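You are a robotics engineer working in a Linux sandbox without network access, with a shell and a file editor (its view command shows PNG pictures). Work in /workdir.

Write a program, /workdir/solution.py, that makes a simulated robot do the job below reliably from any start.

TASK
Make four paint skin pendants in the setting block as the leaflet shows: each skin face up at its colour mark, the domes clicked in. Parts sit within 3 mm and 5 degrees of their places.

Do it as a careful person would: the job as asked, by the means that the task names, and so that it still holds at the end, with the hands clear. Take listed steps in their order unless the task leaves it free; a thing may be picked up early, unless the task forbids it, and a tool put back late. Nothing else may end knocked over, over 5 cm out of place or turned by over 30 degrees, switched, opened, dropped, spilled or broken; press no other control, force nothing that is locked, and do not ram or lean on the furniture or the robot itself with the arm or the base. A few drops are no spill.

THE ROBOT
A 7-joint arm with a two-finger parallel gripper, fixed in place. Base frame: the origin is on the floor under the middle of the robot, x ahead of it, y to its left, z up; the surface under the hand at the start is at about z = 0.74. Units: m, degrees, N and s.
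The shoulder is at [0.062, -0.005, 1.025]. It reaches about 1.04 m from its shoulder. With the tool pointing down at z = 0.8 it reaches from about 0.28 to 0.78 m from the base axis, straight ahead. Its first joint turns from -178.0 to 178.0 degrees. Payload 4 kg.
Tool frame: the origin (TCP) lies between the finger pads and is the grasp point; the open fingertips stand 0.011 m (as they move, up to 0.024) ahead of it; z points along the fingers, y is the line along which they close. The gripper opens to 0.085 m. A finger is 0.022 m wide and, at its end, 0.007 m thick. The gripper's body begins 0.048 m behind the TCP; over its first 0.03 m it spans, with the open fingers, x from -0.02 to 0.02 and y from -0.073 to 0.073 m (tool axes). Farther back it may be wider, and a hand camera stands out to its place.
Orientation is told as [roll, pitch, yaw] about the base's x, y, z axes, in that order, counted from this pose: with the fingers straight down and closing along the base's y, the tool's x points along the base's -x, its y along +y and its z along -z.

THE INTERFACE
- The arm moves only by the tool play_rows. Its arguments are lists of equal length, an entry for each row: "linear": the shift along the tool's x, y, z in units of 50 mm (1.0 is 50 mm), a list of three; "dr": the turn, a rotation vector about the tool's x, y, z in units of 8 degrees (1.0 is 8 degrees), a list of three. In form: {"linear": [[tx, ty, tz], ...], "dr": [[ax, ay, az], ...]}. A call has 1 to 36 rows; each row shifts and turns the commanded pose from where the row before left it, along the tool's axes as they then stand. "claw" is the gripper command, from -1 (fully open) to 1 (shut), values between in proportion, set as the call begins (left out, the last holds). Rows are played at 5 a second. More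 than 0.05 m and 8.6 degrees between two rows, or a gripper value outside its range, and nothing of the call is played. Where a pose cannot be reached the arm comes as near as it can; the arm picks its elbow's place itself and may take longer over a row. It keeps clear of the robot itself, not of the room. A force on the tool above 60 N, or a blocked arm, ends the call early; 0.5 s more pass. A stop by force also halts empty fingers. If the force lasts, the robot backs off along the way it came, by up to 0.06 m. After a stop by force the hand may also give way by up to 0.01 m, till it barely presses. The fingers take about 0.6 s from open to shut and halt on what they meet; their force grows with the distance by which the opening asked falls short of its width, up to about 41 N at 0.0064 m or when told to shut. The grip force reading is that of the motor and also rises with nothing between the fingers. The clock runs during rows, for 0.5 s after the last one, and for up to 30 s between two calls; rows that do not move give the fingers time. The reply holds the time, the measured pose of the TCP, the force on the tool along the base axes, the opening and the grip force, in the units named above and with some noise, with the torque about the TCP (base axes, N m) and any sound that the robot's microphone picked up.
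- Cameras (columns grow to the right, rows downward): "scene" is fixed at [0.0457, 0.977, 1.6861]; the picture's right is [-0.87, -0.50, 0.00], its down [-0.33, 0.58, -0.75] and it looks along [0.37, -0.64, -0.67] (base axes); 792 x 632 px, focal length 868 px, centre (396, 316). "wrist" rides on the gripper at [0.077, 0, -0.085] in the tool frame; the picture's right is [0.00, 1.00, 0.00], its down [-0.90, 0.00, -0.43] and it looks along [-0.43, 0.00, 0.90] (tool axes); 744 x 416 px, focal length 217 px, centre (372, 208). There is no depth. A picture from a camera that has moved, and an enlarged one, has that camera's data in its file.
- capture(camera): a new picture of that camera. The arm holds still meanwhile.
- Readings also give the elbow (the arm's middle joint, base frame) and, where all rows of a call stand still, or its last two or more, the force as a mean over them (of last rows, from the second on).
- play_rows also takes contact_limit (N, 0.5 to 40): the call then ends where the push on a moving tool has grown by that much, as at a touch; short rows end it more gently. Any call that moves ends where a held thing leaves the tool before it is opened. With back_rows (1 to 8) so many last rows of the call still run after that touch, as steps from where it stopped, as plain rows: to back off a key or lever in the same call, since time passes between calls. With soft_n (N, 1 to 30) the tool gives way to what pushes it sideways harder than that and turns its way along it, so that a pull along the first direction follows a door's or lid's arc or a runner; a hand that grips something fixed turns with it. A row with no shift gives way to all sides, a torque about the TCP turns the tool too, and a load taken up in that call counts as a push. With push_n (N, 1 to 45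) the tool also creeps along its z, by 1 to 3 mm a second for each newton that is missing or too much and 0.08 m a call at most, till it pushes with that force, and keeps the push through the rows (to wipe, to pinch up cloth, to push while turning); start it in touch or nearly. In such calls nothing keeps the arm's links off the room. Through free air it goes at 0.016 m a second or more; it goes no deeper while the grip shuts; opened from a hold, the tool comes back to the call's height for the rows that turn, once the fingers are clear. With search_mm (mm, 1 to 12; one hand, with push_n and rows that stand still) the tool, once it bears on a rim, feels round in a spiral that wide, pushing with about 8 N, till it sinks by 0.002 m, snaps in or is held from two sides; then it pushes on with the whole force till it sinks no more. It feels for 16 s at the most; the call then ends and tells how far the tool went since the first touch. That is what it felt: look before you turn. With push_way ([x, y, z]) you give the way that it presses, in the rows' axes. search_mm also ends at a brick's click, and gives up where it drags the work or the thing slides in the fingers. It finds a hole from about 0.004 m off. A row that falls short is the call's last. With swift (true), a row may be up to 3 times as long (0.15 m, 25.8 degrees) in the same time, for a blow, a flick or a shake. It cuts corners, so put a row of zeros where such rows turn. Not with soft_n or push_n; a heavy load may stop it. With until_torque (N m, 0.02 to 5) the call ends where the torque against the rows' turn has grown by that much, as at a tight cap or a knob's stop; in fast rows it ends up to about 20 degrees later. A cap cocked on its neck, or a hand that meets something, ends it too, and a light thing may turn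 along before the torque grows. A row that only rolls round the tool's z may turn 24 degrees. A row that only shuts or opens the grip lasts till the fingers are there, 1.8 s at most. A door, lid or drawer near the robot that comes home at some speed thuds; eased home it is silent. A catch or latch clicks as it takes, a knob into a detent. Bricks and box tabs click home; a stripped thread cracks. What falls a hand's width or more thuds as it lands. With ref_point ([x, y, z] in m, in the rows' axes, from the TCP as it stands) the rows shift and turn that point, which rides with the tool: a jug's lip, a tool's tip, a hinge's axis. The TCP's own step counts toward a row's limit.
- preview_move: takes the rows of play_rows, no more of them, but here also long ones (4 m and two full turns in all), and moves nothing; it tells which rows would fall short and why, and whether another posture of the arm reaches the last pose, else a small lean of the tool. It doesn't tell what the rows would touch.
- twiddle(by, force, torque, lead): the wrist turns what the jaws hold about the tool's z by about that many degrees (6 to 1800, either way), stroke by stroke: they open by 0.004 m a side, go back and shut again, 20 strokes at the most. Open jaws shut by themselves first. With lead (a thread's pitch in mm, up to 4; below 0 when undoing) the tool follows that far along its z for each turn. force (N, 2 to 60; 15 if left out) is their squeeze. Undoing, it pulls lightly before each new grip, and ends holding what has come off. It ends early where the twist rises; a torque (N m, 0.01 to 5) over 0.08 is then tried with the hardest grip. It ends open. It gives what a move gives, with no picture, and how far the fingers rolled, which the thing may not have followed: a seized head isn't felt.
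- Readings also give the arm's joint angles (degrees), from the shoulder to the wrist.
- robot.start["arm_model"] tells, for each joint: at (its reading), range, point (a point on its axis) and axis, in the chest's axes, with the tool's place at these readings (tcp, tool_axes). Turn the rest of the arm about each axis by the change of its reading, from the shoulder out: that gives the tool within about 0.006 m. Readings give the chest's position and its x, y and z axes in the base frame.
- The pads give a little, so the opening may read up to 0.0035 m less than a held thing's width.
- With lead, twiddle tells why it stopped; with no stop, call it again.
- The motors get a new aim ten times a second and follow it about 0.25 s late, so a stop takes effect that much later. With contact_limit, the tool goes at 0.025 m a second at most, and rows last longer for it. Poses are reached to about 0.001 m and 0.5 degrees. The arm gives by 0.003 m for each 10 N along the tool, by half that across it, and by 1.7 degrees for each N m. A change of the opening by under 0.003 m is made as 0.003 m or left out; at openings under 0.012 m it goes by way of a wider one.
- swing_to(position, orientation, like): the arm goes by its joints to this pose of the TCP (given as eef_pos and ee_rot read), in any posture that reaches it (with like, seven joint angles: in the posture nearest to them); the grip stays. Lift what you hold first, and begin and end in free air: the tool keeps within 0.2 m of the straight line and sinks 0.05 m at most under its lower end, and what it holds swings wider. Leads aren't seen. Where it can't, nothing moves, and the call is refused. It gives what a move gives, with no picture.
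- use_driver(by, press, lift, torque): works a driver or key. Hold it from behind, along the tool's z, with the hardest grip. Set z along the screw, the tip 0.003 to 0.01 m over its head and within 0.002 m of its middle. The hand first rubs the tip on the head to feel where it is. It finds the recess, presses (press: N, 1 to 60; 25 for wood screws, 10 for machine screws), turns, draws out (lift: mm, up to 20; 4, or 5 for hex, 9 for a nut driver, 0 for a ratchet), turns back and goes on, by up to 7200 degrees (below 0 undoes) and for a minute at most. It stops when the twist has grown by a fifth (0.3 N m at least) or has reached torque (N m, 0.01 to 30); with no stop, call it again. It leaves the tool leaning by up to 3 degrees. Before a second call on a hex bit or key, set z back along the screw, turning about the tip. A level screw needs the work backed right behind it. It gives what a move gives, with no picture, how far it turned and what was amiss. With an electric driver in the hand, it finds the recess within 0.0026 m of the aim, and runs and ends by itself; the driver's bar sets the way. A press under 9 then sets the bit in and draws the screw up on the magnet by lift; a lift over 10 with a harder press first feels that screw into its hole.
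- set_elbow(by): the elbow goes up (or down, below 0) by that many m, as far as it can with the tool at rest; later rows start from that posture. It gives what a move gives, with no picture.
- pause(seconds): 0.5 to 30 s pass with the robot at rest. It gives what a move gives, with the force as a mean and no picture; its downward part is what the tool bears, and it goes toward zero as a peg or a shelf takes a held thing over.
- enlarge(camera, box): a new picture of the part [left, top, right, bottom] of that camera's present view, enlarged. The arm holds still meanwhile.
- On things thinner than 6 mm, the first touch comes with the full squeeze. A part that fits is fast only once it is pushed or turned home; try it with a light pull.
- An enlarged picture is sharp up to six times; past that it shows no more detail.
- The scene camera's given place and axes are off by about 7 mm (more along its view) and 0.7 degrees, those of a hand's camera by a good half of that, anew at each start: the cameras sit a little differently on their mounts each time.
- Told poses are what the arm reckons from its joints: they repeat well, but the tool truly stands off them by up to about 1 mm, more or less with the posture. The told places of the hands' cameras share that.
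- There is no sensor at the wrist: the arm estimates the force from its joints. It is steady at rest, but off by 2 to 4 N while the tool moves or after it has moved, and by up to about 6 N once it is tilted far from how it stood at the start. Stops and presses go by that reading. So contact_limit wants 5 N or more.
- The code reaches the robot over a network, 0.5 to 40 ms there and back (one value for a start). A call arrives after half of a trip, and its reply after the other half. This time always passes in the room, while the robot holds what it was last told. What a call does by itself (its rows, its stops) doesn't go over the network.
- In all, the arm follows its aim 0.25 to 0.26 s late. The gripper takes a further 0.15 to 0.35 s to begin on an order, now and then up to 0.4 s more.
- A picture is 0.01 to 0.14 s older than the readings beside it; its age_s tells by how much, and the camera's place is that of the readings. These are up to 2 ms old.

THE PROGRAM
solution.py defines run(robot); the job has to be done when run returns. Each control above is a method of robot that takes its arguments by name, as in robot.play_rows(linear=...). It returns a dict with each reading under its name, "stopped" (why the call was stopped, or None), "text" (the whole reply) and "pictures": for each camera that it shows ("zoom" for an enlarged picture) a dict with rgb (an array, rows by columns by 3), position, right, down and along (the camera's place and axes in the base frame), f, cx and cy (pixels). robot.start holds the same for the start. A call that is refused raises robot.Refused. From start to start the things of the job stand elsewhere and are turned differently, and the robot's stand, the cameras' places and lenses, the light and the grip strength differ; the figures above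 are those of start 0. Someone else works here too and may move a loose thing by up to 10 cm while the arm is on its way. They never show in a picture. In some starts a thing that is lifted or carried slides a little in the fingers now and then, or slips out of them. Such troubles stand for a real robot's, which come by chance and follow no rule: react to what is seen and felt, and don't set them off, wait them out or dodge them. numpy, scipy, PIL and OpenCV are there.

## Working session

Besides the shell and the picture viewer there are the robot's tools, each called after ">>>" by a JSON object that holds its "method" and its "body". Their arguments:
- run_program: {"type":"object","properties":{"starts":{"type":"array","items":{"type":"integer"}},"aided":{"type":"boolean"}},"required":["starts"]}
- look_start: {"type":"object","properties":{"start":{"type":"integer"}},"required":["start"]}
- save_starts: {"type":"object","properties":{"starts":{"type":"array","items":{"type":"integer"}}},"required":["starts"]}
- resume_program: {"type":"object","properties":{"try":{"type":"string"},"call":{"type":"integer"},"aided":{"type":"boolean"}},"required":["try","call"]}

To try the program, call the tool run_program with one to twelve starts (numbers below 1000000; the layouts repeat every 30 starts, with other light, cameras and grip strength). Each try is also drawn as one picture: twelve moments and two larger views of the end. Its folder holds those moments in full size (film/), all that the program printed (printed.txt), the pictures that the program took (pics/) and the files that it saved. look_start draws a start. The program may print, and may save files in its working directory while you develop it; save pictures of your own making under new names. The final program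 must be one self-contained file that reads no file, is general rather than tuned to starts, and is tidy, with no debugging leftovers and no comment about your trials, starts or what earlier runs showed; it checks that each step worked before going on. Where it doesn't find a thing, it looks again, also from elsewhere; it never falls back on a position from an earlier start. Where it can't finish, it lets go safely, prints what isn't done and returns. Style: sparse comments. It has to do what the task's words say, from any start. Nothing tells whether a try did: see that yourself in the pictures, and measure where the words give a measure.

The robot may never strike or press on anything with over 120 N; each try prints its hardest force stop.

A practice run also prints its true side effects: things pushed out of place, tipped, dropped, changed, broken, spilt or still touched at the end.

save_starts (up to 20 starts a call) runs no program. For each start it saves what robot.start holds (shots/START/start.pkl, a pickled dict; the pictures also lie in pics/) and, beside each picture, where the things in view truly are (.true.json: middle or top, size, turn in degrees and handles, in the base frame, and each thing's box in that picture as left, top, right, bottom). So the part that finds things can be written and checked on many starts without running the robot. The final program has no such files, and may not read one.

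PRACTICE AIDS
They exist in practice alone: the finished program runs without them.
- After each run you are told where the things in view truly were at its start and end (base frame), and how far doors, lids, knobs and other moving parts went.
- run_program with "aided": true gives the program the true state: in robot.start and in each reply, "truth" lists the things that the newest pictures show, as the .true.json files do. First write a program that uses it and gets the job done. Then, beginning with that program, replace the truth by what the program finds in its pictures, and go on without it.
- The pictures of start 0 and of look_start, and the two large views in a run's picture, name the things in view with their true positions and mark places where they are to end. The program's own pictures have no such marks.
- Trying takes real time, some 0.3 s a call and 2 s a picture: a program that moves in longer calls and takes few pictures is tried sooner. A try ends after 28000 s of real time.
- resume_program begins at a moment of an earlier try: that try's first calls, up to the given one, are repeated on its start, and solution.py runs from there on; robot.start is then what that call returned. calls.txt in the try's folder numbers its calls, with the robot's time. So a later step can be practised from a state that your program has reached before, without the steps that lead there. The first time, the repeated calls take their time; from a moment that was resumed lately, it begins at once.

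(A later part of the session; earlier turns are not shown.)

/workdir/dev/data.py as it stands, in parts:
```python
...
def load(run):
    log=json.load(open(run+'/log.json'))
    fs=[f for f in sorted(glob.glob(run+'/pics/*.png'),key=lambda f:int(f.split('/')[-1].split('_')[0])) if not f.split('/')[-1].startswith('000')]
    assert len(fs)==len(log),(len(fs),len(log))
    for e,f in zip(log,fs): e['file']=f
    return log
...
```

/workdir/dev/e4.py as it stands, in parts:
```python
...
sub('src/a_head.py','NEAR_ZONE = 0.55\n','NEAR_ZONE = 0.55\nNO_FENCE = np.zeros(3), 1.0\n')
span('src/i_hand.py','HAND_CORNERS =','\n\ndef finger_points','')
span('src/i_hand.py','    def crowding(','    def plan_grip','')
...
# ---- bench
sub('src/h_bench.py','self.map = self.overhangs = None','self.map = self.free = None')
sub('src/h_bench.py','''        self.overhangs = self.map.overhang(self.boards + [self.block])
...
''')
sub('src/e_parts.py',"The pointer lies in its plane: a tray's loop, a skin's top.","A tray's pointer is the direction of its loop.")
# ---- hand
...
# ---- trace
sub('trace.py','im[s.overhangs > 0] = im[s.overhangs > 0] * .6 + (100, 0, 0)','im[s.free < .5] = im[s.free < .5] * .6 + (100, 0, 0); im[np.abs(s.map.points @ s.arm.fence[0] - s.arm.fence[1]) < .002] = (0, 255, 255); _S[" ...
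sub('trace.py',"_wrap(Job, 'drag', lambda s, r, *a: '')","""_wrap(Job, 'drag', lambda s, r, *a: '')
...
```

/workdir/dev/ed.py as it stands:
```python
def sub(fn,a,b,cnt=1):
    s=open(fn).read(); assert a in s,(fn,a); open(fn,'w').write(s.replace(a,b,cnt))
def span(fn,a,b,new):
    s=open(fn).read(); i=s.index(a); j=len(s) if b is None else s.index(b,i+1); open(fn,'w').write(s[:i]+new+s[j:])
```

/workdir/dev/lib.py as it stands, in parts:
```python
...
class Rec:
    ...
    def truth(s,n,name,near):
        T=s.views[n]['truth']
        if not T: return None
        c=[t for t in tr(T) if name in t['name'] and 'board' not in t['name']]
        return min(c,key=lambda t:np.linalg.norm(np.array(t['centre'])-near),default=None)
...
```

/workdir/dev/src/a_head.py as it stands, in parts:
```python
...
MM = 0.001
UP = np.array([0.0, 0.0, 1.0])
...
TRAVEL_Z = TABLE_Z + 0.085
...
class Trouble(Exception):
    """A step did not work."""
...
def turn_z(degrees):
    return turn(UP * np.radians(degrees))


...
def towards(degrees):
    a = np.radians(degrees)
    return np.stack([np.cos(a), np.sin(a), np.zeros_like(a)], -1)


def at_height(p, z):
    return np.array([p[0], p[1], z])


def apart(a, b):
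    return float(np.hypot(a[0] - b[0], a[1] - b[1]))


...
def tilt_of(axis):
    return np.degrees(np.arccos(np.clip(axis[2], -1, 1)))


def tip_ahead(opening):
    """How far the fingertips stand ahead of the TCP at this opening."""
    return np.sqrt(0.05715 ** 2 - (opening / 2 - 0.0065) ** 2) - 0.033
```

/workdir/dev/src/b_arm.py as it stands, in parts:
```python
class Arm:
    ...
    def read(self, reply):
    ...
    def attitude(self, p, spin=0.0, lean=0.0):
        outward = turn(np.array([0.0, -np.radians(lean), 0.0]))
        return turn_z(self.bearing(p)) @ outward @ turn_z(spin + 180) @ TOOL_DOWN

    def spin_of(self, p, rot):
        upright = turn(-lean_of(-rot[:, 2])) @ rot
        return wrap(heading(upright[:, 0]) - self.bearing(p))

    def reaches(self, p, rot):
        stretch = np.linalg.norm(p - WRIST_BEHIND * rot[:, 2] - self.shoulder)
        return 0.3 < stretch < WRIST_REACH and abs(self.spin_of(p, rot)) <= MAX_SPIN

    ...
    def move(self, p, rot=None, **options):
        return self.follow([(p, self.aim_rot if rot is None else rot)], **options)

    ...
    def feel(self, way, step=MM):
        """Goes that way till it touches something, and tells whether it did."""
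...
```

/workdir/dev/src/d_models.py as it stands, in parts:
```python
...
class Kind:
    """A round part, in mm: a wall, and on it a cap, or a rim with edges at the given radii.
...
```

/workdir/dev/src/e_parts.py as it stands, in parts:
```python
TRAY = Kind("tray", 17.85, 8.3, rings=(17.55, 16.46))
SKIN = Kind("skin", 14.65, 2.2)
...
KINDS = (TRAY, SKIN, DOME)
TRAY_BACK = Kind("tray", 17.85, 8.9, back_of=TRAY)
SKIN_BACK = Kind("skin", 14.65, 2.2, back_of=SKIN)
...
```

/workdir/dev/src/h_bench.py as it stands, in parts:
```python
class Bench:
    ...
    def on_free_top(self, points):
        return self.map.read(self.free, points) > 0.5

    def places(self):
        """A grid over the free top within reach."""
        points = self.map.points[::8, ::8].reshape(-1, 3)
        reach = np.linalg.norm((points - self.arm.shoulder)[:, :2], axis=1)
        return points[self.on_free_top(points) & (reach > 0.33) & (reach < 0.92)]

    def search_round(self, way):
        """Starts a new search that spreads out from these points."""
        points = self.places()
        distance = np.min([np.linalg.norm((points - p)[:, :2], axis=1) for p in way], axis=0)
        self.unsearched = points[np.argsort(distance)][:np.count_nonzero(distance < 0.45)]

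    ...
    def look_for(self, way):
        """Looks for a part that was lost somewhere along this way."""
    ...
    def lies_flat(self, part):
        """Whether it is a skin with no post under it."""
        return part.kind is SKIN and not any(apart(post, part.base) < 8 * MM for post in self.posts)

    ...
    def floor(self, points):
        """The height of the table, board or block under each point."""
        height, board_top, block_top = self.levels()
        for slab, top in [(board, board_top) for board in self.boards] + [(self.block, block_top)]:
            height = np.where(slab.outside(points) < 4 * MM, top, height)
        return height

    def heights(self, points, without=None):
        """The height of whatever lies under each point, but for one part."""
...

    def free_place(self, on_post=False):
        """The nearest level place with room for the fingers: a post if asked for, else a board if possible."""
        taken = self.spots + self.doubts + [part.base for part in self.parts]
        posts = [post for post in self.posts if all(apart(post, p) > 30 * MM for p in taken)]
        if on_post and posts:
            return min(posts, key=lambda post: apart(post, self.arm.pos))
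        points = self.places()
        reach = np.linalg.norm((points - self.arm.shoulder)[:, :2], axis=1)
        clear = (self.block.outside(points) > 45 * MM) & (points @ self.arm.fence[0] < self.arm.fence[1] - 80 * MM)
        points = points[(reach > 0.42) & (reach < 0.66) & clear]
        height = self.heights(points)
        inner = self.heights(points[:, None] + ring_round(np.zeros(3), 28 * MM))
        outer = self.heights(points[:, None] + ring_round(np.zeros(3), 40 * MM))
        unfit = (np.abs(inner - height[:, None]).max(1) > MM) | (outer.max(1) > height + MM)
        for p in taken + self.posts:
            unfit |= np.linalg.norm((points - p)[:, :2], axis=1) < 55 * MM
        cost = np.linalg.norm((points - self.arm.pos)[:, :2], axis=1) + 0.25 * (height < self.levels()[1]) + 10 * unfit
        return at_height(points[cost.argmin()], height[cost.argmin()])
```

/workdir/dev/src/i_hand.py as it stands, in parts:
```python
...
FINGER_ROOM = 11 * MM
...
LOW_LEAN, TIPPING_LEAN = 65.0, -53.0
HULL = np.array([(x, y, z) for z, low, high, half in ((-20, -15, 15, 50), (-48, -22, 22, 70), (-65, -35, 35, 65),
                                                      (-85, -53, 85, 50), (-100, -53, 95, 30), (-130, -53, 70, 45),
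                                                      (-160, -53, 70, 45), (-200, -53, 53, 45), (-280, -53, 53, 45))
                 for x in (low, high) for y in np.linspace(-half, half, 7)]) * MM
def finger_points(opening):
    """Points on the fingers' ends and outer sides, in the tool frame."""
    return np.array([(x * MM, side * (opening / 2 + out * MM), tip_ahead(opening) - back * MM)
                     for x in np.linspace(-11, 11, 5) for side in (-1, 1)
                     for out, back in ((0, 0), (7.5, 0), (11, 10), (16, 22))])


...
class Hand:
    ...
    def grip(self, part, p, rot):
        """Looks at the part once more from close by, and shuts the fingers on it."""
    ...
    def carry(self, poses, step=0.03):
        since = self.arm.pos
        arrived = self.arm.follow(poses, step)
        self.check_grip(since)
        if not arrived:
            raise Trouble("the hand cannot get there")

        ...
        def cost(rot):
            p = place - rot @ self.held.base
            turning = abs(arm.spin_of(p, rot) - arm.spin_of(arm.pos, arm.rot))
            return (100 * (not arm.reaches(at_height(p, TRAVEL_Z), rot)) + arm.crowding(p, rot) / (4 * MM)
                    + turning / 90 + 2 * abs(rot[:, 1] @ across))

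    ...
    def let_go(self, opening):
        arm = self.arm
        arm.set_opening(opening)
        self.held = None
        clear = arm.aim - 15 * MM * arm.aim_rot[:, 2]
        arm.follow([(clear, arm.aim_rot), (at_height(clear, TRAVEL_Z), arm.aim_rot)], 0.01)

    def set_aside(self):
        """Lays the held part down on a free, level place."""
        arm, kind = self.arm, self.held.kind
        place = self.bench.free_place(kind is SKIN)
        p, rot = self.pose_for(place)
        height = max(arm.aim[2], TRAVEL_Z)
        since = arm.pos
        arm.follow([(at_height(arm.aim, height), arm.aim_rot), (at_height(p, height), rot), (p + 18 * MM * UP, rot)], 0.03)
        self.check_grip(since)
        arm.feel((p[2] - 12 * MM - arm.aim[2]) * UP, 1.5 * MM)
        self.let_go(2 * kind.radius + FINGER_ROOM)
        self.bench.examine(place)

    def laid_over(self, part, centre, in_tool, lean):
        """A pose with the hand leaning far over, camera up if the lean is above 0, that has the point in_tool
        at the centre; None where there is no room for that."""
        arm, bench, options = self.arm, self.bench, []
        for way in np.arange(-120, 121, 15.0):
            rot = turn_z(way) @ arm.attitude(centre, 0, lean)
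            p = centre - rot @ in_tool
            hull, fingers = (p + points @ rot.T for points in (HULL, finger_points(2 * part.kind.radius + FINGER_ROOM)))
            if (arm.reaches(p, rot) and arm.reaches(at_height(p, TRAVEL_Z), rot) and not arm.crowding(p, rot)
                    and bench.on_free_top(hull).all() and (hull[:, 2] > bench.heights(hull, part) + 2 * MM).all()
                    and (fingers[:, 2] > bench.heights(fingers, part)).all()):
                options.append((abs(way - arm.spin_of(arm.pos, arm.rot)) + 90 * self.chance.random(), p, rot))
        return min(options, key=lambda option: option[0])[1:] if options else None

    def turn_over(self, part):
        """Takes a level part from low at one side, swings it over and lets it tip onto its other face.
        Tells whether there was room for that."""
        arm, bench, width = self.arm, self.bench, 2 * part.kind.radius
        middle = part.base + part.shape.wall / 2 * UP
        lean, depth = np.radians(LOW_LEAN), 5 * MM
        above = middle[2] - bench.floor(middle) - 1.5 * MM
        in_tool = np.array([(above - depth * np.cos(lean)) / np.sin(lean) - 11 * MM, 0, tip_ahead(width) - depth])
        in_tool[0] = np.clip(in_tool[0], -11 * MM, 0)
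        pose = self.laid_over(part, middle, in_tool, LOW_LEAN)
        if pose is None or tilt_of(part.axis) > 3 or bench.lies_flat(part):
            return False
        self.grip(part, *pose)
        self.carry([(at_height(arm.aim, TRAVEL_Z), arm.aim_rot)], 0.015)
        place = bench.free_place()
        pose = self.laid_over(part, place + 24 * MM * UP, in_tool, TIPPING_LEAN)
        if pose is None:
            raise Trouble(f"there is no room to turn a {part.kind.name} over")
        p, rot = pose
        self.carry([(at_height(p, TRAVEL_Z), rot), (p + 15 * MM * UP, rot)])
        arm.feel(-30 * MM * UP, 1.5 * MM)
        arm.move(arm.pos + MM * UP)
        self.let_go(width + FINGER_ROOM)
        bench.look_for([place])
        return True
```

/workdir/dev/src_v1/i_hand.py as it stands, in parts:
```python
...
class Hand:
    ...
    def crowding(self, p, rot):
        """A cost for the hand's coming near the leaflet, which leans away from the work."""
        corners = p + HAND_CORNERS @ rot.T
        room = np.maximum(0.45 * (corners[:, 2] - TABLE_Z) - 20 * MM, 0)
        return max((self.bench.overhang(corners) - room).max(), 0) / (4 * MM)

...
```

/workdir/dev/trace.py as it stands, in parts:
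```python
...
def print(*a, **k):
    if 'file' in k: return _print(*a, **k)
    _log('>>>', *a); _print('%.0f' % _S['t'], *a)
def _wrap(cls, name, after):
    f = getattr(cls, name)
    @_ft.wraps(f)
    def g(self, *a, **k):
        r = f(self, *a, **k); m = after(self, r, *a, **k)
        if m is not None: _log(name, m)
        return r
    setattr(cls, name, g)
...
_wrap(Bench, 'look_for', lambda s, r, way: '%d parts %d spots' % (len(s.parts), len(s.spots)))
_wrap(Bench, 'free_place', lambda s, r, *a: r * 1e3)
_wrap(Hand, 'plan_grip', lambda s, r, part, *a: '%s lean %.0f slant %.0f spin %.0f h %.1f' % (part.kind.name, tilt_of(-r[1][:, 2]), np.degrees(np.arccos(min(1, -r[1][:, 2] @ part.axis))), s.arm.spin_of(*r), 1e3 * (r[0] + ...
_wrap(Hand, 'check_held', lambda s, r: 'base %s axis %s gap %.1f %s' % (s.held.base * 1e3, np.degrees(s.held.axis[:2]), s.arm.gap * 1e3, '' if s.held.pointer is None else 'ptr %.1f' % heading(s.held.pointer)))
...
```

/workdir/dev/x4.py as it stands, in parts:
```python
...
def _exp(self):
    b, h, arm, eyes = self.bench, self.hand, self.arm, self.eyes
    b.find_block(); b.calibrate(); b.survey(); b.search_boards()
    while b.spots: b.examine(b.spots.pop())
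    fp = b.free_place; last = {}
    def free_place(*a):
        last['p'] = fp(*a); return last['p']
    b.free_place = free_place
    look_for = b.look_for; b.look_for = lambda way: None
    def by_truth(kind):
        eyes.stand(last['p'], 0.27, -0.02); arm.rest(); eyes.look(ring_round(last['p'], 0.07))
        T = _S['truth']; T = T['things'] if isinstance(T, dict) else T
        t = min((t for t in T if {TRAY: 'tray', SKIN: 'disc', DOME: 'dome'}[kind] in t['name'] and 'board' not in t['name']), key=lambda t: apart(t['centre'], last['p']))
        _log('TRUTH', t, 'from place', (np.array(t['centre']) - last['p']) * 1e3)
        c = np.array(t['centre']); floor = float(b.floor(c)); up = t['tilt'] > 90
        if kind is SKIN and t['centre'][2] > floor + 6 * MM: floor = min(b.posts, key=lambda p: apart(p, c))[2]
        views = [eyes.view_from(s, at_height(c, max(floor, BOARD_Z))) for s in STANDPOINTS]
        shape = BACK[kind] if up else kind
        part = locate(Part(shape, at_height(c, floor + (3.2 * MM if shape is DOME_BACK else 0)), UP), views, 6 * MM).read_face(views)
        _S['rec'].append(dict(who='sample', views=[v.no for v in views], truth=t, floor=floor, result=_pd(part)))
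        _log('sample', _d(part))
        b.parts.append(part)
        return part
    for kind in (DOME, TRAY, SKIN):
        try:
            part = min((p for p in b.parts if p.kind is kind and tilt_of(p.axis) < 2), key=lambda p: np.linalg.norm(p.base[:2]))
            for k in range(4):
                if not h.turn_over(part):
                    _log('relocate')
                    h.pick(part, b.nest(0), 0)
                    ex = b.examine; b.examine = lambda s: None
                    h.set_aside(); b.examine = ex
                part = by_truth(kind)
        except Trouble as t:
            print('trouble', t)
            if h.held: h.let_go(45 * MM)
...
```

View /workdir/dev/m1.png

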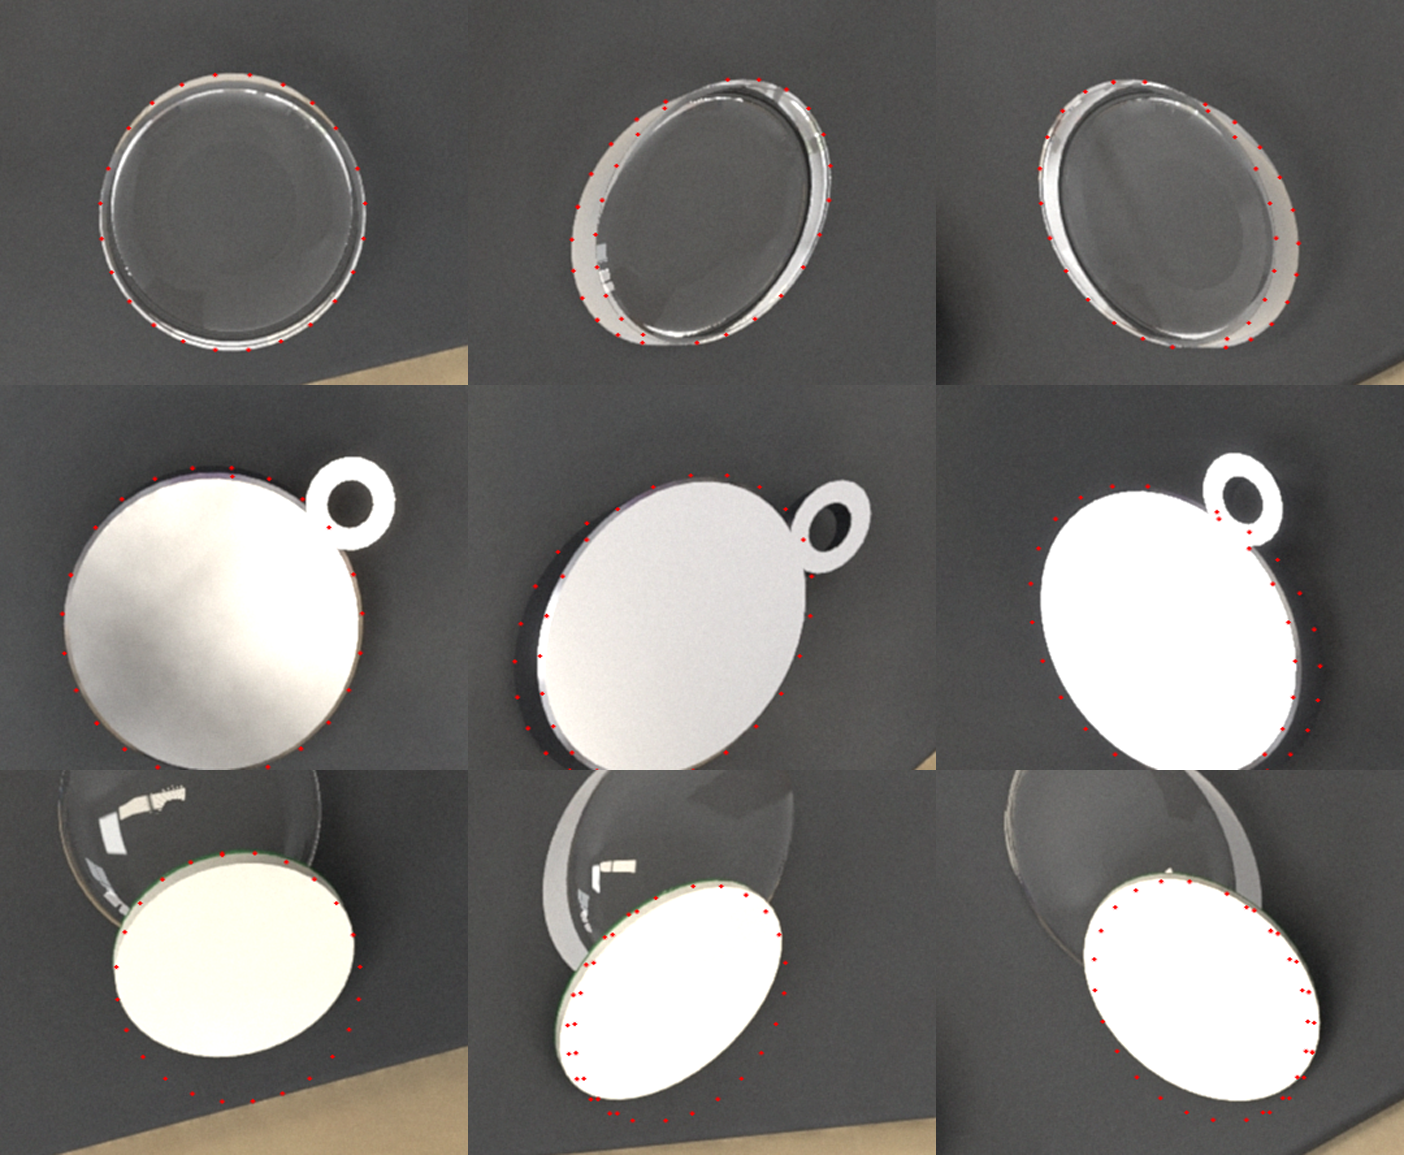

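```bash
cd /workdir/dev; python - <<'E'
from ed import *
H,I='src/h_bench.py','src/i_hand.py'
sub('src/e_parts.py','Kind("tray", 17.85, 8.9, back_of=TRAY)','Kind("tray", 17.85, 9.4, rings=(17.1,), back_of=TRAY)')
span(H,'    def free_place(','        points = self.places()\n        reach = np.linalg.norm((points - self.arm.shoulder)[:, :2], axis=1)\n        clear','''    def free_places(self, on_post=False):
        """Level places with room for the fingers, best first: posts if asked for, then boards, then the table."""
        taken = self.spots + self.doubts + [part.base for part in self.parts]
        posts = [post for post in self.posts if all(apart(post, p) > 30 * MM for p in taken)]
        if on_post and posts:
            return sorted(posts, key=lambda post: apart(post, self.arm.pos))
''')
sub(H,'return at_height(points[cost.argmin()], height[cost.argmin()])','return np.c_[points[:, :2], height][np.argsort(cost)]')
sub(I,'self.bench.free_place(kind is SKIN)','self.bench.free_places(kind is SKIN)[0]')
span(I,'    def laid_over(',None,'''    def laid_over(self, part, centre, in_tool, lean):
        """A pose with the hand leaning far over, camera up if the lean is above 0, that has the point in_tool
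        at the centre; None where there is no room for that."""
        arm, bench = self.arm, self.bench
        spin = arm.spin_of(arm.pos, arm.rot)
        for way in sorted(np.arange(-120, 121, 15.0), key=lambda way: abs(way - spin) + 90 * self.chance.random()):
            rot = turn_z(way) @ arm.attitude(centre, 0, lean)
            p = centre - rot @ in_tool
            hull, fingers = (p + points @ rot.T for points in (HULL, finger_points(2 * part.kind.radius + FINGER_ROOM)))
            on_loop = lean > 0 and part.pointer is not None and abs(part.pointer @ rot[:, 1]) > 0.5
            if (arm.reaches(p, rot) and arm.reaches(at_height(p, TRAVEL_Z), rot) and not arm.crowding(p, rot)
                    and bench.on_free_top(hull).all() and (hull[:, 2] > bench.heights(hull, part) + 2 * MM).all()
                    and (fingers[:, 2] > bench.heights(fingers, part)).all() and not on_loop):
                return p, rot
        return None

    def turn_over(self, part):
        """Takes a level part from low at one side, swings it over and lets it tip onto its other face.
        Tells whether it lay so that this could be done."""
        arm, bench, width = self.arm, self.bench, 2 * part.kind.radius
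        middle, lean = part.base + part.shape.wall / 2 * UP, np.radians(LOW_LEAN)
        across_pad = np.clip((middle[2] - bench.floor(middle) - 3.6 * MM) / np.sin(lean), 0, 11 * MM)
        in_tool = np.array([across_pad - 11 * MM, 0, tip_ahead(width) - 5 * MM])
        taking = self.laid_over(part, middle, in_tool, LOW_LEAN)
        if taking is None or tilt_of(part.axis) > 3 or bench.lies_flat(part):
            return False
        self.grip(part, *taking)
        self.carry([(at_height(arm.aim, TRAVEL_Z), arm.aim_rot)], 0.015)
        for place in bench.free_places():
            tipping = self.laid_over(part, place + 24 * MM * UP, in_tool, TIPPING_LEAN)
            if tipping:
                break
        else:
            raise Trouble(f"there is no room to turn a {part.kind.name} over")
        p, rot = tipping
        self.carry([(at_height(p, TRAVEL_Z), rot), (p + 15 * MM * UP, rot)])
        arm.feel(-30 * MM * UP, 1.5 * MM)
        arm.move(arm.pos + MM * UP)
        self.let_go(width + FINGER_ROOM)
        bench.look_for([place])
        return True
''')
sub('trace.py',"_wrap(Bench, 'free_place', lambda s, r, *a: r * 1e3)","_wrap(Bench, 'free_places', lambda s, r, *a: r[0] * 1e3)\n_wrap(Hand, 'laid_over', lambda s, r, part, c, it, lean: r and '%s spin %.0f in_tool %s' % (r[0] * 1e3, s.arm.spin_of(*r), it * 1e3))")
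s=open('x4.py').read()
s=s.replace(s[s.index("_wrap(Hand"):s.index("BACK =")],'')
s=s.replace(s[s.index("    fp = b.free_place"):s.index("    def by_truth")],'''    last = {}; fp = b.free_places
    def free_places(on_post=False):
        P = fp(on_post)
        if last.get('table') and not on_post: P = P[P[:, 2] < 0.745]
        return P
    b.free_places = free_places
    b.look_for = lambda way: last.update(p=way[0])
''')
s=s.replace("ex = b.examine; b.examine = lambda s: None","ex = b.examine; b.examine = lambda s: last.update(p=s)")
s=s.replace("            for k in range(4):\n","            for k in range(4 + 2 * (kind is SKIN)):\n                last['table'] = k >= 2\n")
s=s.replace("        views = [eyes","        if kind is TRAY: c = c - 0.004 * np.cross(UP, towards(float(t['yaw']))) * (-1 if up else 1)\n        views = [eyes")
open('x4.py','w').write(s)
E
./build.sh trace.py x4.py
```

```text
1692 /workdir/solution.py
```

>>> {"method": "run_program", "body": {"starts": [77,78,79,80], "aided": true}}

```text
start 77: the program ran to its end; ended at 443 s after 360 calls; force stops 0; side effects: none; picture: runs/024_start77/film.png
truly, at the start (base frame, m): setting block middle [0.58, 0.167, 0.753], turned 147.0 degrees; pendant tray middle [0.595, 0.374, 0.754], turned -14.0 degrees; pink paint skin disc middle [0.637, 0.007, 0.76], turned -90.0 degrees; pendant tray middle [0.584, 0.537, 0.754], turned 122.0 degrees; blue paint skin disc middle [0.572, -0.055, 0.76], turned -90.0 degrees; pendant tray middle [0.626, 0.433, 0.754], turned 93.0 degrees; orange paint skin disc middle [0.637, -0.055, 0.76], turned -90.0 degrees; pendant tray middle [0.654, 0.497, 0.754], turned 116.0 degrees; green paint skin disc middle [0.572, 0.007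, 0.76], turned -90.0 degrees; clear dome middle [0.617, -0.146, 0.755], turned -2.0 degrees; clear dome middle [0.544, -0.171, 0.755], turned 44.0 degrees; clear dome middle [0.673, -0.105, 0.755], turned 121.0 degrees; clear dome middle [0.672, -0.213, 0.753], turned 22.0 degrees; pendant tray board middle [0.606, 0.457, 0.744], turned -95.0 degrees
truly, at the end (base frame, m): setting block middle [0.58, 0.167, 0.753], turned 147.0 degrees; pendant tray middle [0.464, 0.399, 0.745], turned 19.0 degrees; pink paint skin disc middle [0.637, 0.007, 0.76], turned -90.0 degrees; pendant tray middle [0.584, 0.537, 0.754], turned 122.0 degrees; blue paint skin disc middle [0.572, -0.055, 0.76], turned -90.0 degrees; pendant tray middle [0.626, 0.433, 0.754], turned 93.0 degrees; orange paint skin disc middle [0.637, -0.055, 0.76], turned -90.0 degrees; pendant tray middle [0.654, 0.497, 0.754], turned 116.0 degrees; green paint skin disc middle [0.562, 0.013, 0.759], turned 133.0 degrees; clear dome middle [0.617, -0.146, 0.755], turned -2.0 degrees; clear dome middle [0.606, -0.229, 0.746], turned -171.0 degrees; clear dome middle [0.673, -0.105, 0.755], turned 121.0 degrees; clear dome middle [0.672, -0.213, 0.753], turned 22.0 degrees; paint skin board middle [0.607, -0.083, 0.749], turned -90.0 degrees; pendant leaflet middle [0.87, 0.224, 0.873], turned -86.0 degrees; pair of blue shorts middle [0.883, -0.233, 0.773], its own corners (two of the hem, then the upper outer ends) [[0.929, -0.244, 0.741], [0.92, -0.114, 0.741], [0.816, -0.115, 0.746], [0.79, -0.263, 0.742]], the middle of its top edge [0.863, -0.158, 0.741], 18% lying open
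223 trouble the hand cannot get there
441 trouble a skin slipped from the fingers
442 Not done: pendant 1 lacks tray, skin, dome, click, last look
442 Not done: pendant 2 lacks tray, skin, dome, click, last look
442 Not done: pendant 3 lacks tray, skin, dome, click, last look
442 Not done: pendant 4 lacks tray, skin, dome, click, last look
442 end, 360 calls, real 168 s

start 78: the program ran to its end; ended at 642 s after 503 calls; force stops 0; side effects: none; picture: runs/024_start78/film.png
truly, at the start (base frame, m): setting block middle [0.644, 0.104, 0.753], turned -21.0 degrees; pendant tray middle [0.582, 0.324, 0.75], turned -149.0 degrees; pink paint skin disc middle [0.68, -0.043, 0.76], turned -89.0 degrees; pendant tray middle [0.615, 0.449, 0.754], turned -51.0 degrees; blue paint skin disc middle [0.617, -0.107, 0.76], turned -89.0 degrees; pendant tray middle [0.7, 0.388, 0.754], turned 117.0 degrees; orange paint skin disc middle [0.682, -0.105, 0.76], turned -89.0 degrees; pendant tray middle [0.728, 0.489, 0.754], turned 170.0 degrees; green paint skin disc middle [0.615, -0.045, 0.76], turned -89.0 degrees; clear dome middle [0.588, -0.171, 0.755], turned -64.0 degrees; clear dome middle [0.62, -0.231, 0.755], turned -89.0 degrees; clear dome middle [0.654, -0.162, 0.755], turned -140.0 degrees; clear dome middle [0.698, -0.22, 0.755], turned 165.0 degrees
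truly, at the end (base frame, m): setting block middle [0.644, 0.104, 0.753], turned -21.0 degrees; pendant tray middle [0.582, 0.324, 0.75], turned -149.0 degrees; pink paint skin disc middle [0.68, -0.043, 0.76], turned -89.0 degrees; pendant tray middle [0.523, 0.415, 0.745], turned -151.0 degrees; blue paint skin disc middle [0.617, -0.107, 0.76], turned -89.0 degrees; pendant tray middle [0.7, 0.388, 0.754], turned 117.0 degrees; orange paint skin disc middle [0.682, -0.105, 0.76], turned -89.0 degrees; pendant tray middle [0.728, 0.489, 0.754], turned 170.0 degrees; green paint skin disc middle [0.534, -0.053, 0.741], turned 9.0 degrees; clear dome middle [0.518, -0.184, 0.746], turned 165.0 degrees; clear dome middle [0.62, -0.23, 0.755], turned -89.0 degrees; clear dome middle [0.654, -0.162, 0.755], turned -140.0 degrees; clear dome middle [0.698, -0.22, 0.755], turned 165.0 degrees; paint skin board middle [0.652, -0.134, 0.749], turned -89.0 degrees
273 trouble a dome is no longer where it was
642 trouble a skin slipped from the fingers
642 Not done: pendant 1 lacks tray, skin, dome, click, last look
642 Not done: pendant 2 lacks tray, skin, dome, click, last look
642 Not done: pendant 3 lacks tray, skin, dome, click, last look
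642 Not done: pendant 4 lacks tray, skin, dome, click, last look
642 end, 503 calls, real 228 s

start 79: the program ran to its end; ended at 484 s after 375 calls; force stops 0; side effects: none; picture: runs/024_start79/film.png
truly, at the start (base frame, m): setting block middle [0.604, 0.12, 0.753], turned -176.0 degrees; pendant tray middle [0.621, 0.439, 0.754], turned -90.0 degrees; pink paint skin disc middle [0.687, -0.043, 0.76], turned -90.0 degrees; pendant tray middle [0.709, 0.503, 0.751], turned 55.0 degrees; blue paint skin disc middle [0.622, -0.105, 0.76], turned -90.0 degrees; pendant tray middle [0.728, 0.364, 0.754], turned 3.0 degrees; orange paint skin disc middle [0.687, -0.105, 0.76], turned -90.0 degrees; pendant tray middle [0.587, 0.31, 0.753], turned -49.0 degrees; green paint skin disc middle [0.622, -0.043, 0.76], turned -90.0 degrees; clear dome middle [0.632, -0.162, 0.755], turned -36.0 degrees; clear dome middle [0.579, -0.251, 0.753], turned -92.0 degrees; clear dome middle [0.738, -0.19, 0.752], turned -49.0 degrees; clear dome middle [0.687, -0.229, 0.755], turned -90.0 degrees; paint skin board middle [0.657, -0.133, 0.749], turned -90.0 degrees
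truly, at the end (base frame, m): setting block middle [0.604, 0.12, 0.753], turned -176.0 degrees; pendant tray middle [0.455, 0.435, 0.745], turned 57.0 degrees; pink paint skin disc middle [0.687, -0.043, 0.76], turned -90.0 degrees; pendant tray middle [0.709, 0.503, 0.751], turned 55.0 degrees; blue paint skin disc middle [0.622, -0.105, 0.76], turned -90.0 degrees; pendant tray middle [0.728, 0.364, 0.754], turned 3.0 degrees; orange paint skin disc middle [0.687, -0.105, 0.76], turned -90.0 degrees; pendant tray middle [0.587, 0.31, 0.753], turned -49.0 degrees; green paint skin disc middle [0.643, -0.166, 0.75], turned 147.0 degrees; clear dome middle [0.524, -0.194, 0.746], turned -153.0 degrees; clear dome middle [0.579, -0.251, 0.753], turned -93.0 degrees; clear dome middle [0.738, -0.19, 0.752], turned -49.0 degrees; clear dome middle [0.687, -0.229, 0.755], turned -90.0 degrees; paint skin board middle [0.657, -0.133, 0.749], turned -90.0 degrees; pair of blue shorts middle [0.933, -0.283, 0.773], its own corners (two of the hem, then the upper outer ends) [[0.979, -0.294, 0.741], [0.97, -0.164, 0.741], [0.866, -0.165, 0.746], [0.84, -0.313, 0.742]], the middle of its top edge [0.913, -0.208, 0.741], 18% lying open; pendant leaflet middle [0.899, 0.17, 0.873], turned -101.0 degrees
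424 trouble a tray is no longer where it was
483 trouble the fingers missed a skin
484 Not done: pendant 1 lacks tray, skin, dome, click, last look
484 Not done: pendant 2 lacks tray, skin, dome, click, last look
484 Not done: pendant 3 lacks tray, skin, dome, click, last look
484 Not done: pendant 4 lacks tray, skin, dome, click, last look
484 end, 375 calls, real 177 s

start 80: the program ran to its end; ended at 573 s after 444 calls; force stops 0; side effects: none; picture: runs/024_start80/film.png
truly, at the start (base frame, m): setting block middle [0.553, 0.189, 0.753], turned 172.0 degrees; pendant tray middle [0.528, 0.337, 0.754], turned -121.0 degrees; pink paint skin disc middle [0.571, -0.038, 0.76], turned -82.0 degrees; pendant tray middle [0.62, 0.308, 0.752], turned -107.0 degrees; blue paint skin disc middle [0.515, -0.108, 0.76], turned -82.0 degrees; pendant tray middle [0.508, 0.495, 0.753], turned -138.0 degrees; orange paint skin disc middle [0.579, -0.1, 0.76], turned -82.0 degrees; pendant tray middle [0.529, 0.402, 0.754], turned 76.0 degrees; green paint skin disc middle [0.507, -0.047, 0.76], turned -82.0 degrees; clear dome middle [0.489, -0.165, 0.755], turned 97.0 degrees; clear dome middle [0.491, -0.242, 0.754], turned -90.0 degrees; clear dome middle [0.629, -0.1, 0.752], turned -74.0 degrees; clear dome middle [0.64, -0.19, 0.753], turned -163.0 degrees; paint skin board middle [0.553, -0.132, 0.749], turned -82.0 degrees
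truly, at the end (base frame, m): setting block middle [0.511, 0.151, 0.753], turned 173.0 degrees; pendant tray middle [0.41, 0.386, 0.745], turned -140.0 degrees; pink paint skin disc middle [0.571, -0.038, 0.76], turned -82.0 degrees; pendant tray middle [0.62, 0.308, 0.752], turned -107.0 degrees; blue paint skin disc middle [0.515, -0.108, 0.76], turned -82.0 degrees; pendant tray middle [0.508, 0.495, 0.753], turned -138.0 degrees; orange paint skin disc middle [0.579, -0.1, 0.76], turned -82.0 degrees; pendant tray middle [0.529, 0.402, 0.754], turned 76.0 degrees; green paint skin disc middle [0.561, -0.159, 0.75], turned 139.0 degrees; clear dome middle [0.433, -0.232, 0.746], turned -116.0 degrees; clear dome middle [0.491, -0.242, 0.754], turned -91.0 degrees; clear dome middle [0.629, -0.1, 0.752], turned -74.0 degrees; clear dome middle [0.64, -0.19, 0.753], turned -163.0 degrees; paint skin board middle [0.553, -0.132, 0.749], turned -82.0 degrees; pair of blue shorts middle [0.833, -0.283, 0.773], its own corners (two of the hem, then the upper outer ends) [[0.879, -0.294, 0.741], [0.87, -0.164, 0.741], [0.766, -0.165, 0.746], [0.74, -0.313, 0.742]], the middle of its top edge [0.813, -0.208, 0.741], 18% lying open; pendant leaflet middle [0.818, 0.139, 0.873], turned -90.0 degrees
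572 trouble the fingers missed a skin
573 Not done: pendant 1 lacks tray, skin, dome, click, last look
573 Not done: pendant 2 lacks tray, skin, dome, click, last look
573 Not done: pendant 3 lacks tray, skin, dome, click, last look
573 Not done: pendant 4 lacks tray, skin, dome, click, last look
573 end, 444 calls, real 205 s
```

```bash
cd /workdir/dev; for r in ../runs/024*; do echo $r; grep  "TRUTH\|>>>\|relocate\|reach\|force\|Error\|heard" $r/trace.txt | grep -v "Not done" | sed "s/'size.*'yaw'/yaw/; s/'foot_top_z'//; s/{'name'://; s/'centre'://; s/yaw: [-0-9.]*, //" | cut -c8-130; done
```

```text
../runs/024_start77
#210    !  ['out of reach, approached as far as the arm can: row 21 (row 21: joint 6 at its end (1 is at the shoulder); sho
#210 >>> trouble the hand cannot get there
#212    !  ['out of reach, approached as far as the arm can: row 1 (row 1: joint 6 at its end (1 is at the shoulder); short
#229 TRUTH  'pendant tray',  [0.562, 0.406, 0.754], 'tilt': 180, : [0.749, 0.758]} from place [-7.7  6.3  4.7]
#255 TRUTH  'pendant tray',  [0.553, 0.404, 0.754], 'tilt': 0, : [0.749, 0.758]} from place [-16.7   4.3   4.7]
#281 TRUTH  'pendant tray',  [0.484, 0.39, 0.745], 'tilt': 180, : [0.74, 0.749]} from place [10.3 -9.7  4.4]
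#307 TRUTH  'pendant tray',  [0.464, 0.399, 0.745], 'tilt': 0, : [0.74, 0.749]} from place [-9.7 15.3  4.4]
#333 TRUTH  'green paint skin disc',  [0.483, 0.053, 0.741], 'tilt': 180, : [0.74, 0.742]} from place [-6.7  5.3  0.4]
#342 relocate
#359 >>> trouble a skin slipped from the fingers
#360 >>> end, 360 calls, real 168 s
../runs/024_start78
#199 TRUTH  'clear dome',  [0.522, -0.182, 0.746], 'tilt': 180, : [0.74, 0.753]} from place [  0.9 -10.2   5.8]
#225 TRUTH  'clear dome',  [0.518, -0.184, 0.746], 'tilt': 0, : [0.74, 0.753]} from place [ -3.1 -12.2   5.8]
#238 >>> trouble a dome is no longer where it was
#255 TRUTH  'pendant tray',  [0.54, 0.425, 0.745], 'tilt': 180, : [0.74, 0.749]} from place [  2.9 -11.2   4.8]
#264 relocate
#282 TRUTH  'pendant tray',  [0.537, 0.424, 0.745], 'tilt': 180, : [0.74, 0.749]} from place [-0.1  3.8  4.8]
#308 TRUTH  'pendant tray',  [0.527, 0.41, 0.745], 'tilt': 0, : [0.74, 0.749]} from place [-10.1   5.8   4.8]
#334 TRUTH  'pendant tray',  [0.523, 0.415, 0.745], 'tilt': 180, : [0.74, 0.749]} from place [ 1.9 -5.2  4.8]
#360 TRUTH  'green paint skin disc',  [0.564, 0.028, 0.741], 'tilt': 180, : [0.74, 0.742]} from place [-5.1 -8.2  0.8]
#369 relocate
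#392 TRUTH  'green paint skin disc',  [0.615, -0.045, 0.76], 'tilt': 180, : [0.759, 0.761]} from place [ 0.1 -0.5  2.3]
#418 TRUTH  'green paint skin disc',  [0.53, -0.054, 0.741], 'tilt': 0, : [0.74, 0.742]} from place [8.9 5.8 0.8]
#427 relocate
#451 TRUTH  'green paint skin disc',  [0.61, -0.043, 0.76], 'tilt': 0, : [0.759, 0.761]} from place [-4.9  1.5  2.3]
#477 TRUTH  'green paint skin disc',  [0.529, -0.054, 0.741], 'tilt': 180, : [0.74, 0.742]} from place [7.9 5.8 0.8]
#486 relocate
#502 >>> trouble a skin slipped from the fingers
#503 >>> end, 503 calls, real 228 s
../runs/024_start79
#214 TRUTH  'clear dome',  [0.624, -0.189, 0.755], 'tilt': 180, : [0.749, 0.762]} from place [ -0.9 -14.8   5.7]
#240 TRUTH  'clear dome',  [0.623, -0.185, 0.755], 'tilt': 0, : [0.749, 0.762]} from place [ -1.9 -10.8   5.7]
#266 TRUTH  'clear dome',  [0.534, -0.194, 0.746], 'tilt': 180, : [0.74, 0.753]} from place [  5.1 -19.8   5.4]
#292 TRUTH  'clear dome',  [0.524, -0.194, 0.746], 'tilt': 0, : [0.74, 0.753]} from place [-4.9 -3.8  5.4]
#318 TRUTH  'pendant tray',  [0.526, 0.438, 0.745], 'tilt': 180, : [0.74, 0.749]} from place [-2.9  4.2  4.4]
#327 relocate
#331 >>> trouble a tray is no longer where it was
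#348 TRUTH  'green paint skin disc',  [0.642, -0.167, 0.75], 'tilt': 180, : [0.749, 0.751]} from place [ 1.1 -8.8  0.7]
#357 relocate
#374 >>> trouble the fingers missed a skin
#375 >>> end, 375 calls, real 177 s
../runs/024_start80
#211 TRUTH  'clear dome',  [0.529, -0.184, 0.755], 'tilt': 180, : [0.749, 0.762]} from place [  3.1 -14.8   5.9]
#237 TRUTH  'clear dome',  [0.527, -0.179, 0.755], 'tilt': 0, : [0.749, 0.762]} from place [ 1.1 -9.8  5.9]
#263 TRUTH  'clear dome',  [0.429, -0.218, 0.746], 'tilt': 180, : [0.74, 0.753]} from place [-16.9 -16.8   5.6]
#289 TRUTH  'clear dome',  [0.433, -0.232, 0.746], 'tilt': 0, : [0.74, 0.753]} from place [19.1  1.2  5.6]
#315 TRUTH  'pendant tray',  [0.5, 0.346, 0.754], 'tilt': 180, : [0.749, 0.758]} from place [-9.9  3.2  4.9]
#341 TRUTH  'pendant tray',  [0.488, 0.34, 0.754], 'tilt': 0, : [0.749, 0.758]} from place [-5.9 13.2  4.9]
#367 TRUTH  'pendant tray',  [0.424, 0.367, 0.745], 'tilt': 180, : [0.74, 0.749]} from place [-5.9  8.2  4.6]
#393 TRUTH  'pendant tray',  [0.41, 0.386, 0.745], 'tilt': 0, : [0.74, 0.749]} from place [-3.9 11.2  4.6]
#419 TRUTH  'green paint skin disc',  [0.56, -0.16, 0.75], 'tilt': 180, : [0.749, 0.751]} from place [ 2.1 -6.8  0.9]
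#428 relocate
#443 >>> trouble the fingers missed a skin
#444 >>> end, 444 calls, real 205 s
```

```bash
cd /workdir/dev; cat > t3.py <<'E'
from lib import *
R=Rec('024_start80'); last=None
for n in sorted(R.views):
    t=R.truth(n,'setting block',np.zeros(3))
    if t and t['centre']!=last: print(n,R.views[n]['t'],t['centre'],t['yaw']); last=t['centre']
P=np.array(pickle.load(open(R.run+'/rec.pkl','rb'))['path'])
E
python t3.py; t(){ awk -v A=$2 -v B=$3 '{n=substr($2,2)+0; if(n>=A&&n<=B) print}' ../runs/$1/trace.txt | grep -v "  check_held\|by_truth\|Not done\|TRUTH"| cut -c1-170; }; t 024_start80 428 444;  t 024_start79 357 375; t 024_start77 342 360; t 024_start78 234 238; t 024_start79 327 331; t 024_start77 195 212 | cut -c1-120
```

```text
4 7.4 [0.553, 0.189, 0.753] 172.0
302 359.8 [0.511, 0.151, 0.753] 173.0
 555.8 #428 sample skin-back [ 560.4 -159.8  748.6] tilt 0.3 sc 0.67 sh 0.85 hue 64 0.02
 555.8 #428 relocate
 555.8 #428 plan_grip skin lean 0 slant 0 spin 2 h 0.7
 560.6 #432   grip skin-back [ 560.4 -159.8  748.5] tilt 0.3 sc 0.67 sh 0.88 hue 64 0.02 d [-0.   0.  -0.1] dt 0.1
 568.7 #441 let_go at [ 560.  -161.4  748.5] spin 2 lean 0.5
 572.0 #443 >>> trouble the fingers missed a skin
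 572.9 #444 >>> end, 444 calls, real 205 s
 463.8 #357 sample skin-back [ 641.8 -167.   748.6] tilt 0.2 sc 0.65 sh 0.88 hue 57 0.03
 463.8 #357 relocate
 463.8 #357 plan_grip skin lean 0 slant 0 spin 1 h 0.8
 469.0 #361   grip skin-back [ 642.  -167.   748.3] tilt 0.4 sc 0.62 sh 0.86 hue 57 0.03 d [ 0.1 -0.  -0.3] dt 0.2
 478.8 #372 let_go at [ 641.7 -168.1  748.3] spin 1 lean 0.4
 482.7 #374 >>> trouble the fingers missed a skin
 483.8 #375 >>> end, 375 calls, real 177 s
 422.1 #342 sample skin-back [484.   51.6 739.5] tilt 0.0 sc 0.69 sh 0.74 hue 33 0.09
 422.1 #342 relocate
 422.1 #342 plan_grip skin lean 0 slant 0 spin 0 h 0.8
 427.7 #346   grip skin-back [484.1  51.9 739.6] tilt 0.1 sc 0.71 sh 0.90 hue 33 0.09 d [0.1 0.4 0.1] dt 0.1
 438.4 #358 check_held base [-0.7  0.  24.4] axis [ 0.7 -2.2] gap 28.7 
 438.4 #358 free_places [572.5   5.6 757.9]
 441.3 #359    ! stopped in row 9: the held thing left the tool; the commanded pose is now the measured one  [573.9   5.1 800.3] [0.4, 1.5, 0.8] 0.022
 441.3 #359 >>> trouble a skin slipped from the fingers
 442.5 #360 >>> end, 360 calls, real 168 s
 265.4 #234 sample dome [ 517.3 -184.   740. ] tilt 0.3 sc 0.27 sh 0.86 
 265.4 #234 laid_over [ 506.2 -188.8  761.5] spin 46 in_tool [-11.    0.   18.5]
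 273.0 #238   grip dome [ 518.7 -184.2  740. ] tilt 0.3 sc 0.31 sh 0.95  d [ 1.4 -0.3 -0. ] dt 0.0
 273.0 #238 >>> trouble a dome is no longer where it was
 273.0 #238 laid_over [600.3 441.6 770. ] spin -15 in_tool [-10.8   0.   18. ]
 418.4 #327 sample tray-back [521.7 440.  739.5] tilt 0.2 sc 0.61 sh 0.87 ptr -24.8
 418.4 #327 relocate
 418.4 #327 plan_grip tray lean 0 slant 0 spin -66 h 4.2
 423.7 #331   grip tray-back [527.3 441.2 739.6] tilt 0.4 sc 0.01 sh 0.48 ptr -24.8 d [5.6 1.3 0.1] dt 0.2
 423.7 #331 >>> trouble a tray is no longer where it was
 423.7 #331 laid_over [609.2 -34.5 770.7] spin -31 in_tool [-4.1  0.  18.6]
 203.3 #201 identify [587.7 538.7] -> tray [588.6 539.2 748.6] tilt 0.3 sc 0.77 sh 0.92 ptr -147.9
 203.3 #201 laid_over [ 533.3 -177.8  769.3] spin 46 in_tool [-11.    0.   18.5]
 212.2 #205   grip dome [ 543.8 -171.3  747.8] tilt 0.0 sc 0.76 sh 0.94  d [-0.5  1.3  0. ] dt 0.0
 217.7 #209 free_places [ 473.7 -176.3  740.6]
 217.7 #209 laid_over [ 490.6 -189.4  767. ] spin -14 in_tool [-11.    0.   18.5]
 222.8 #210    !  ['out of reach, approached as far as the arm can: row 21 (row 21: joint 6 at its end (1 is at the shou
 222.8 #210 >>> trouble the hand cannot get there
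 222.8 #210 let_go at [ 471.7 -174.   821.7] spin -12 lean 49.5
 224.6 #212    !  ['out of reach, approached as far as the arm can: row 1 (row 1: joint 6 at its end (1 is at the should
 224.6 #212 laid_over [587.7 359.8 770.5] spin 15 in_tool [-10.9   0.   18. ]
```

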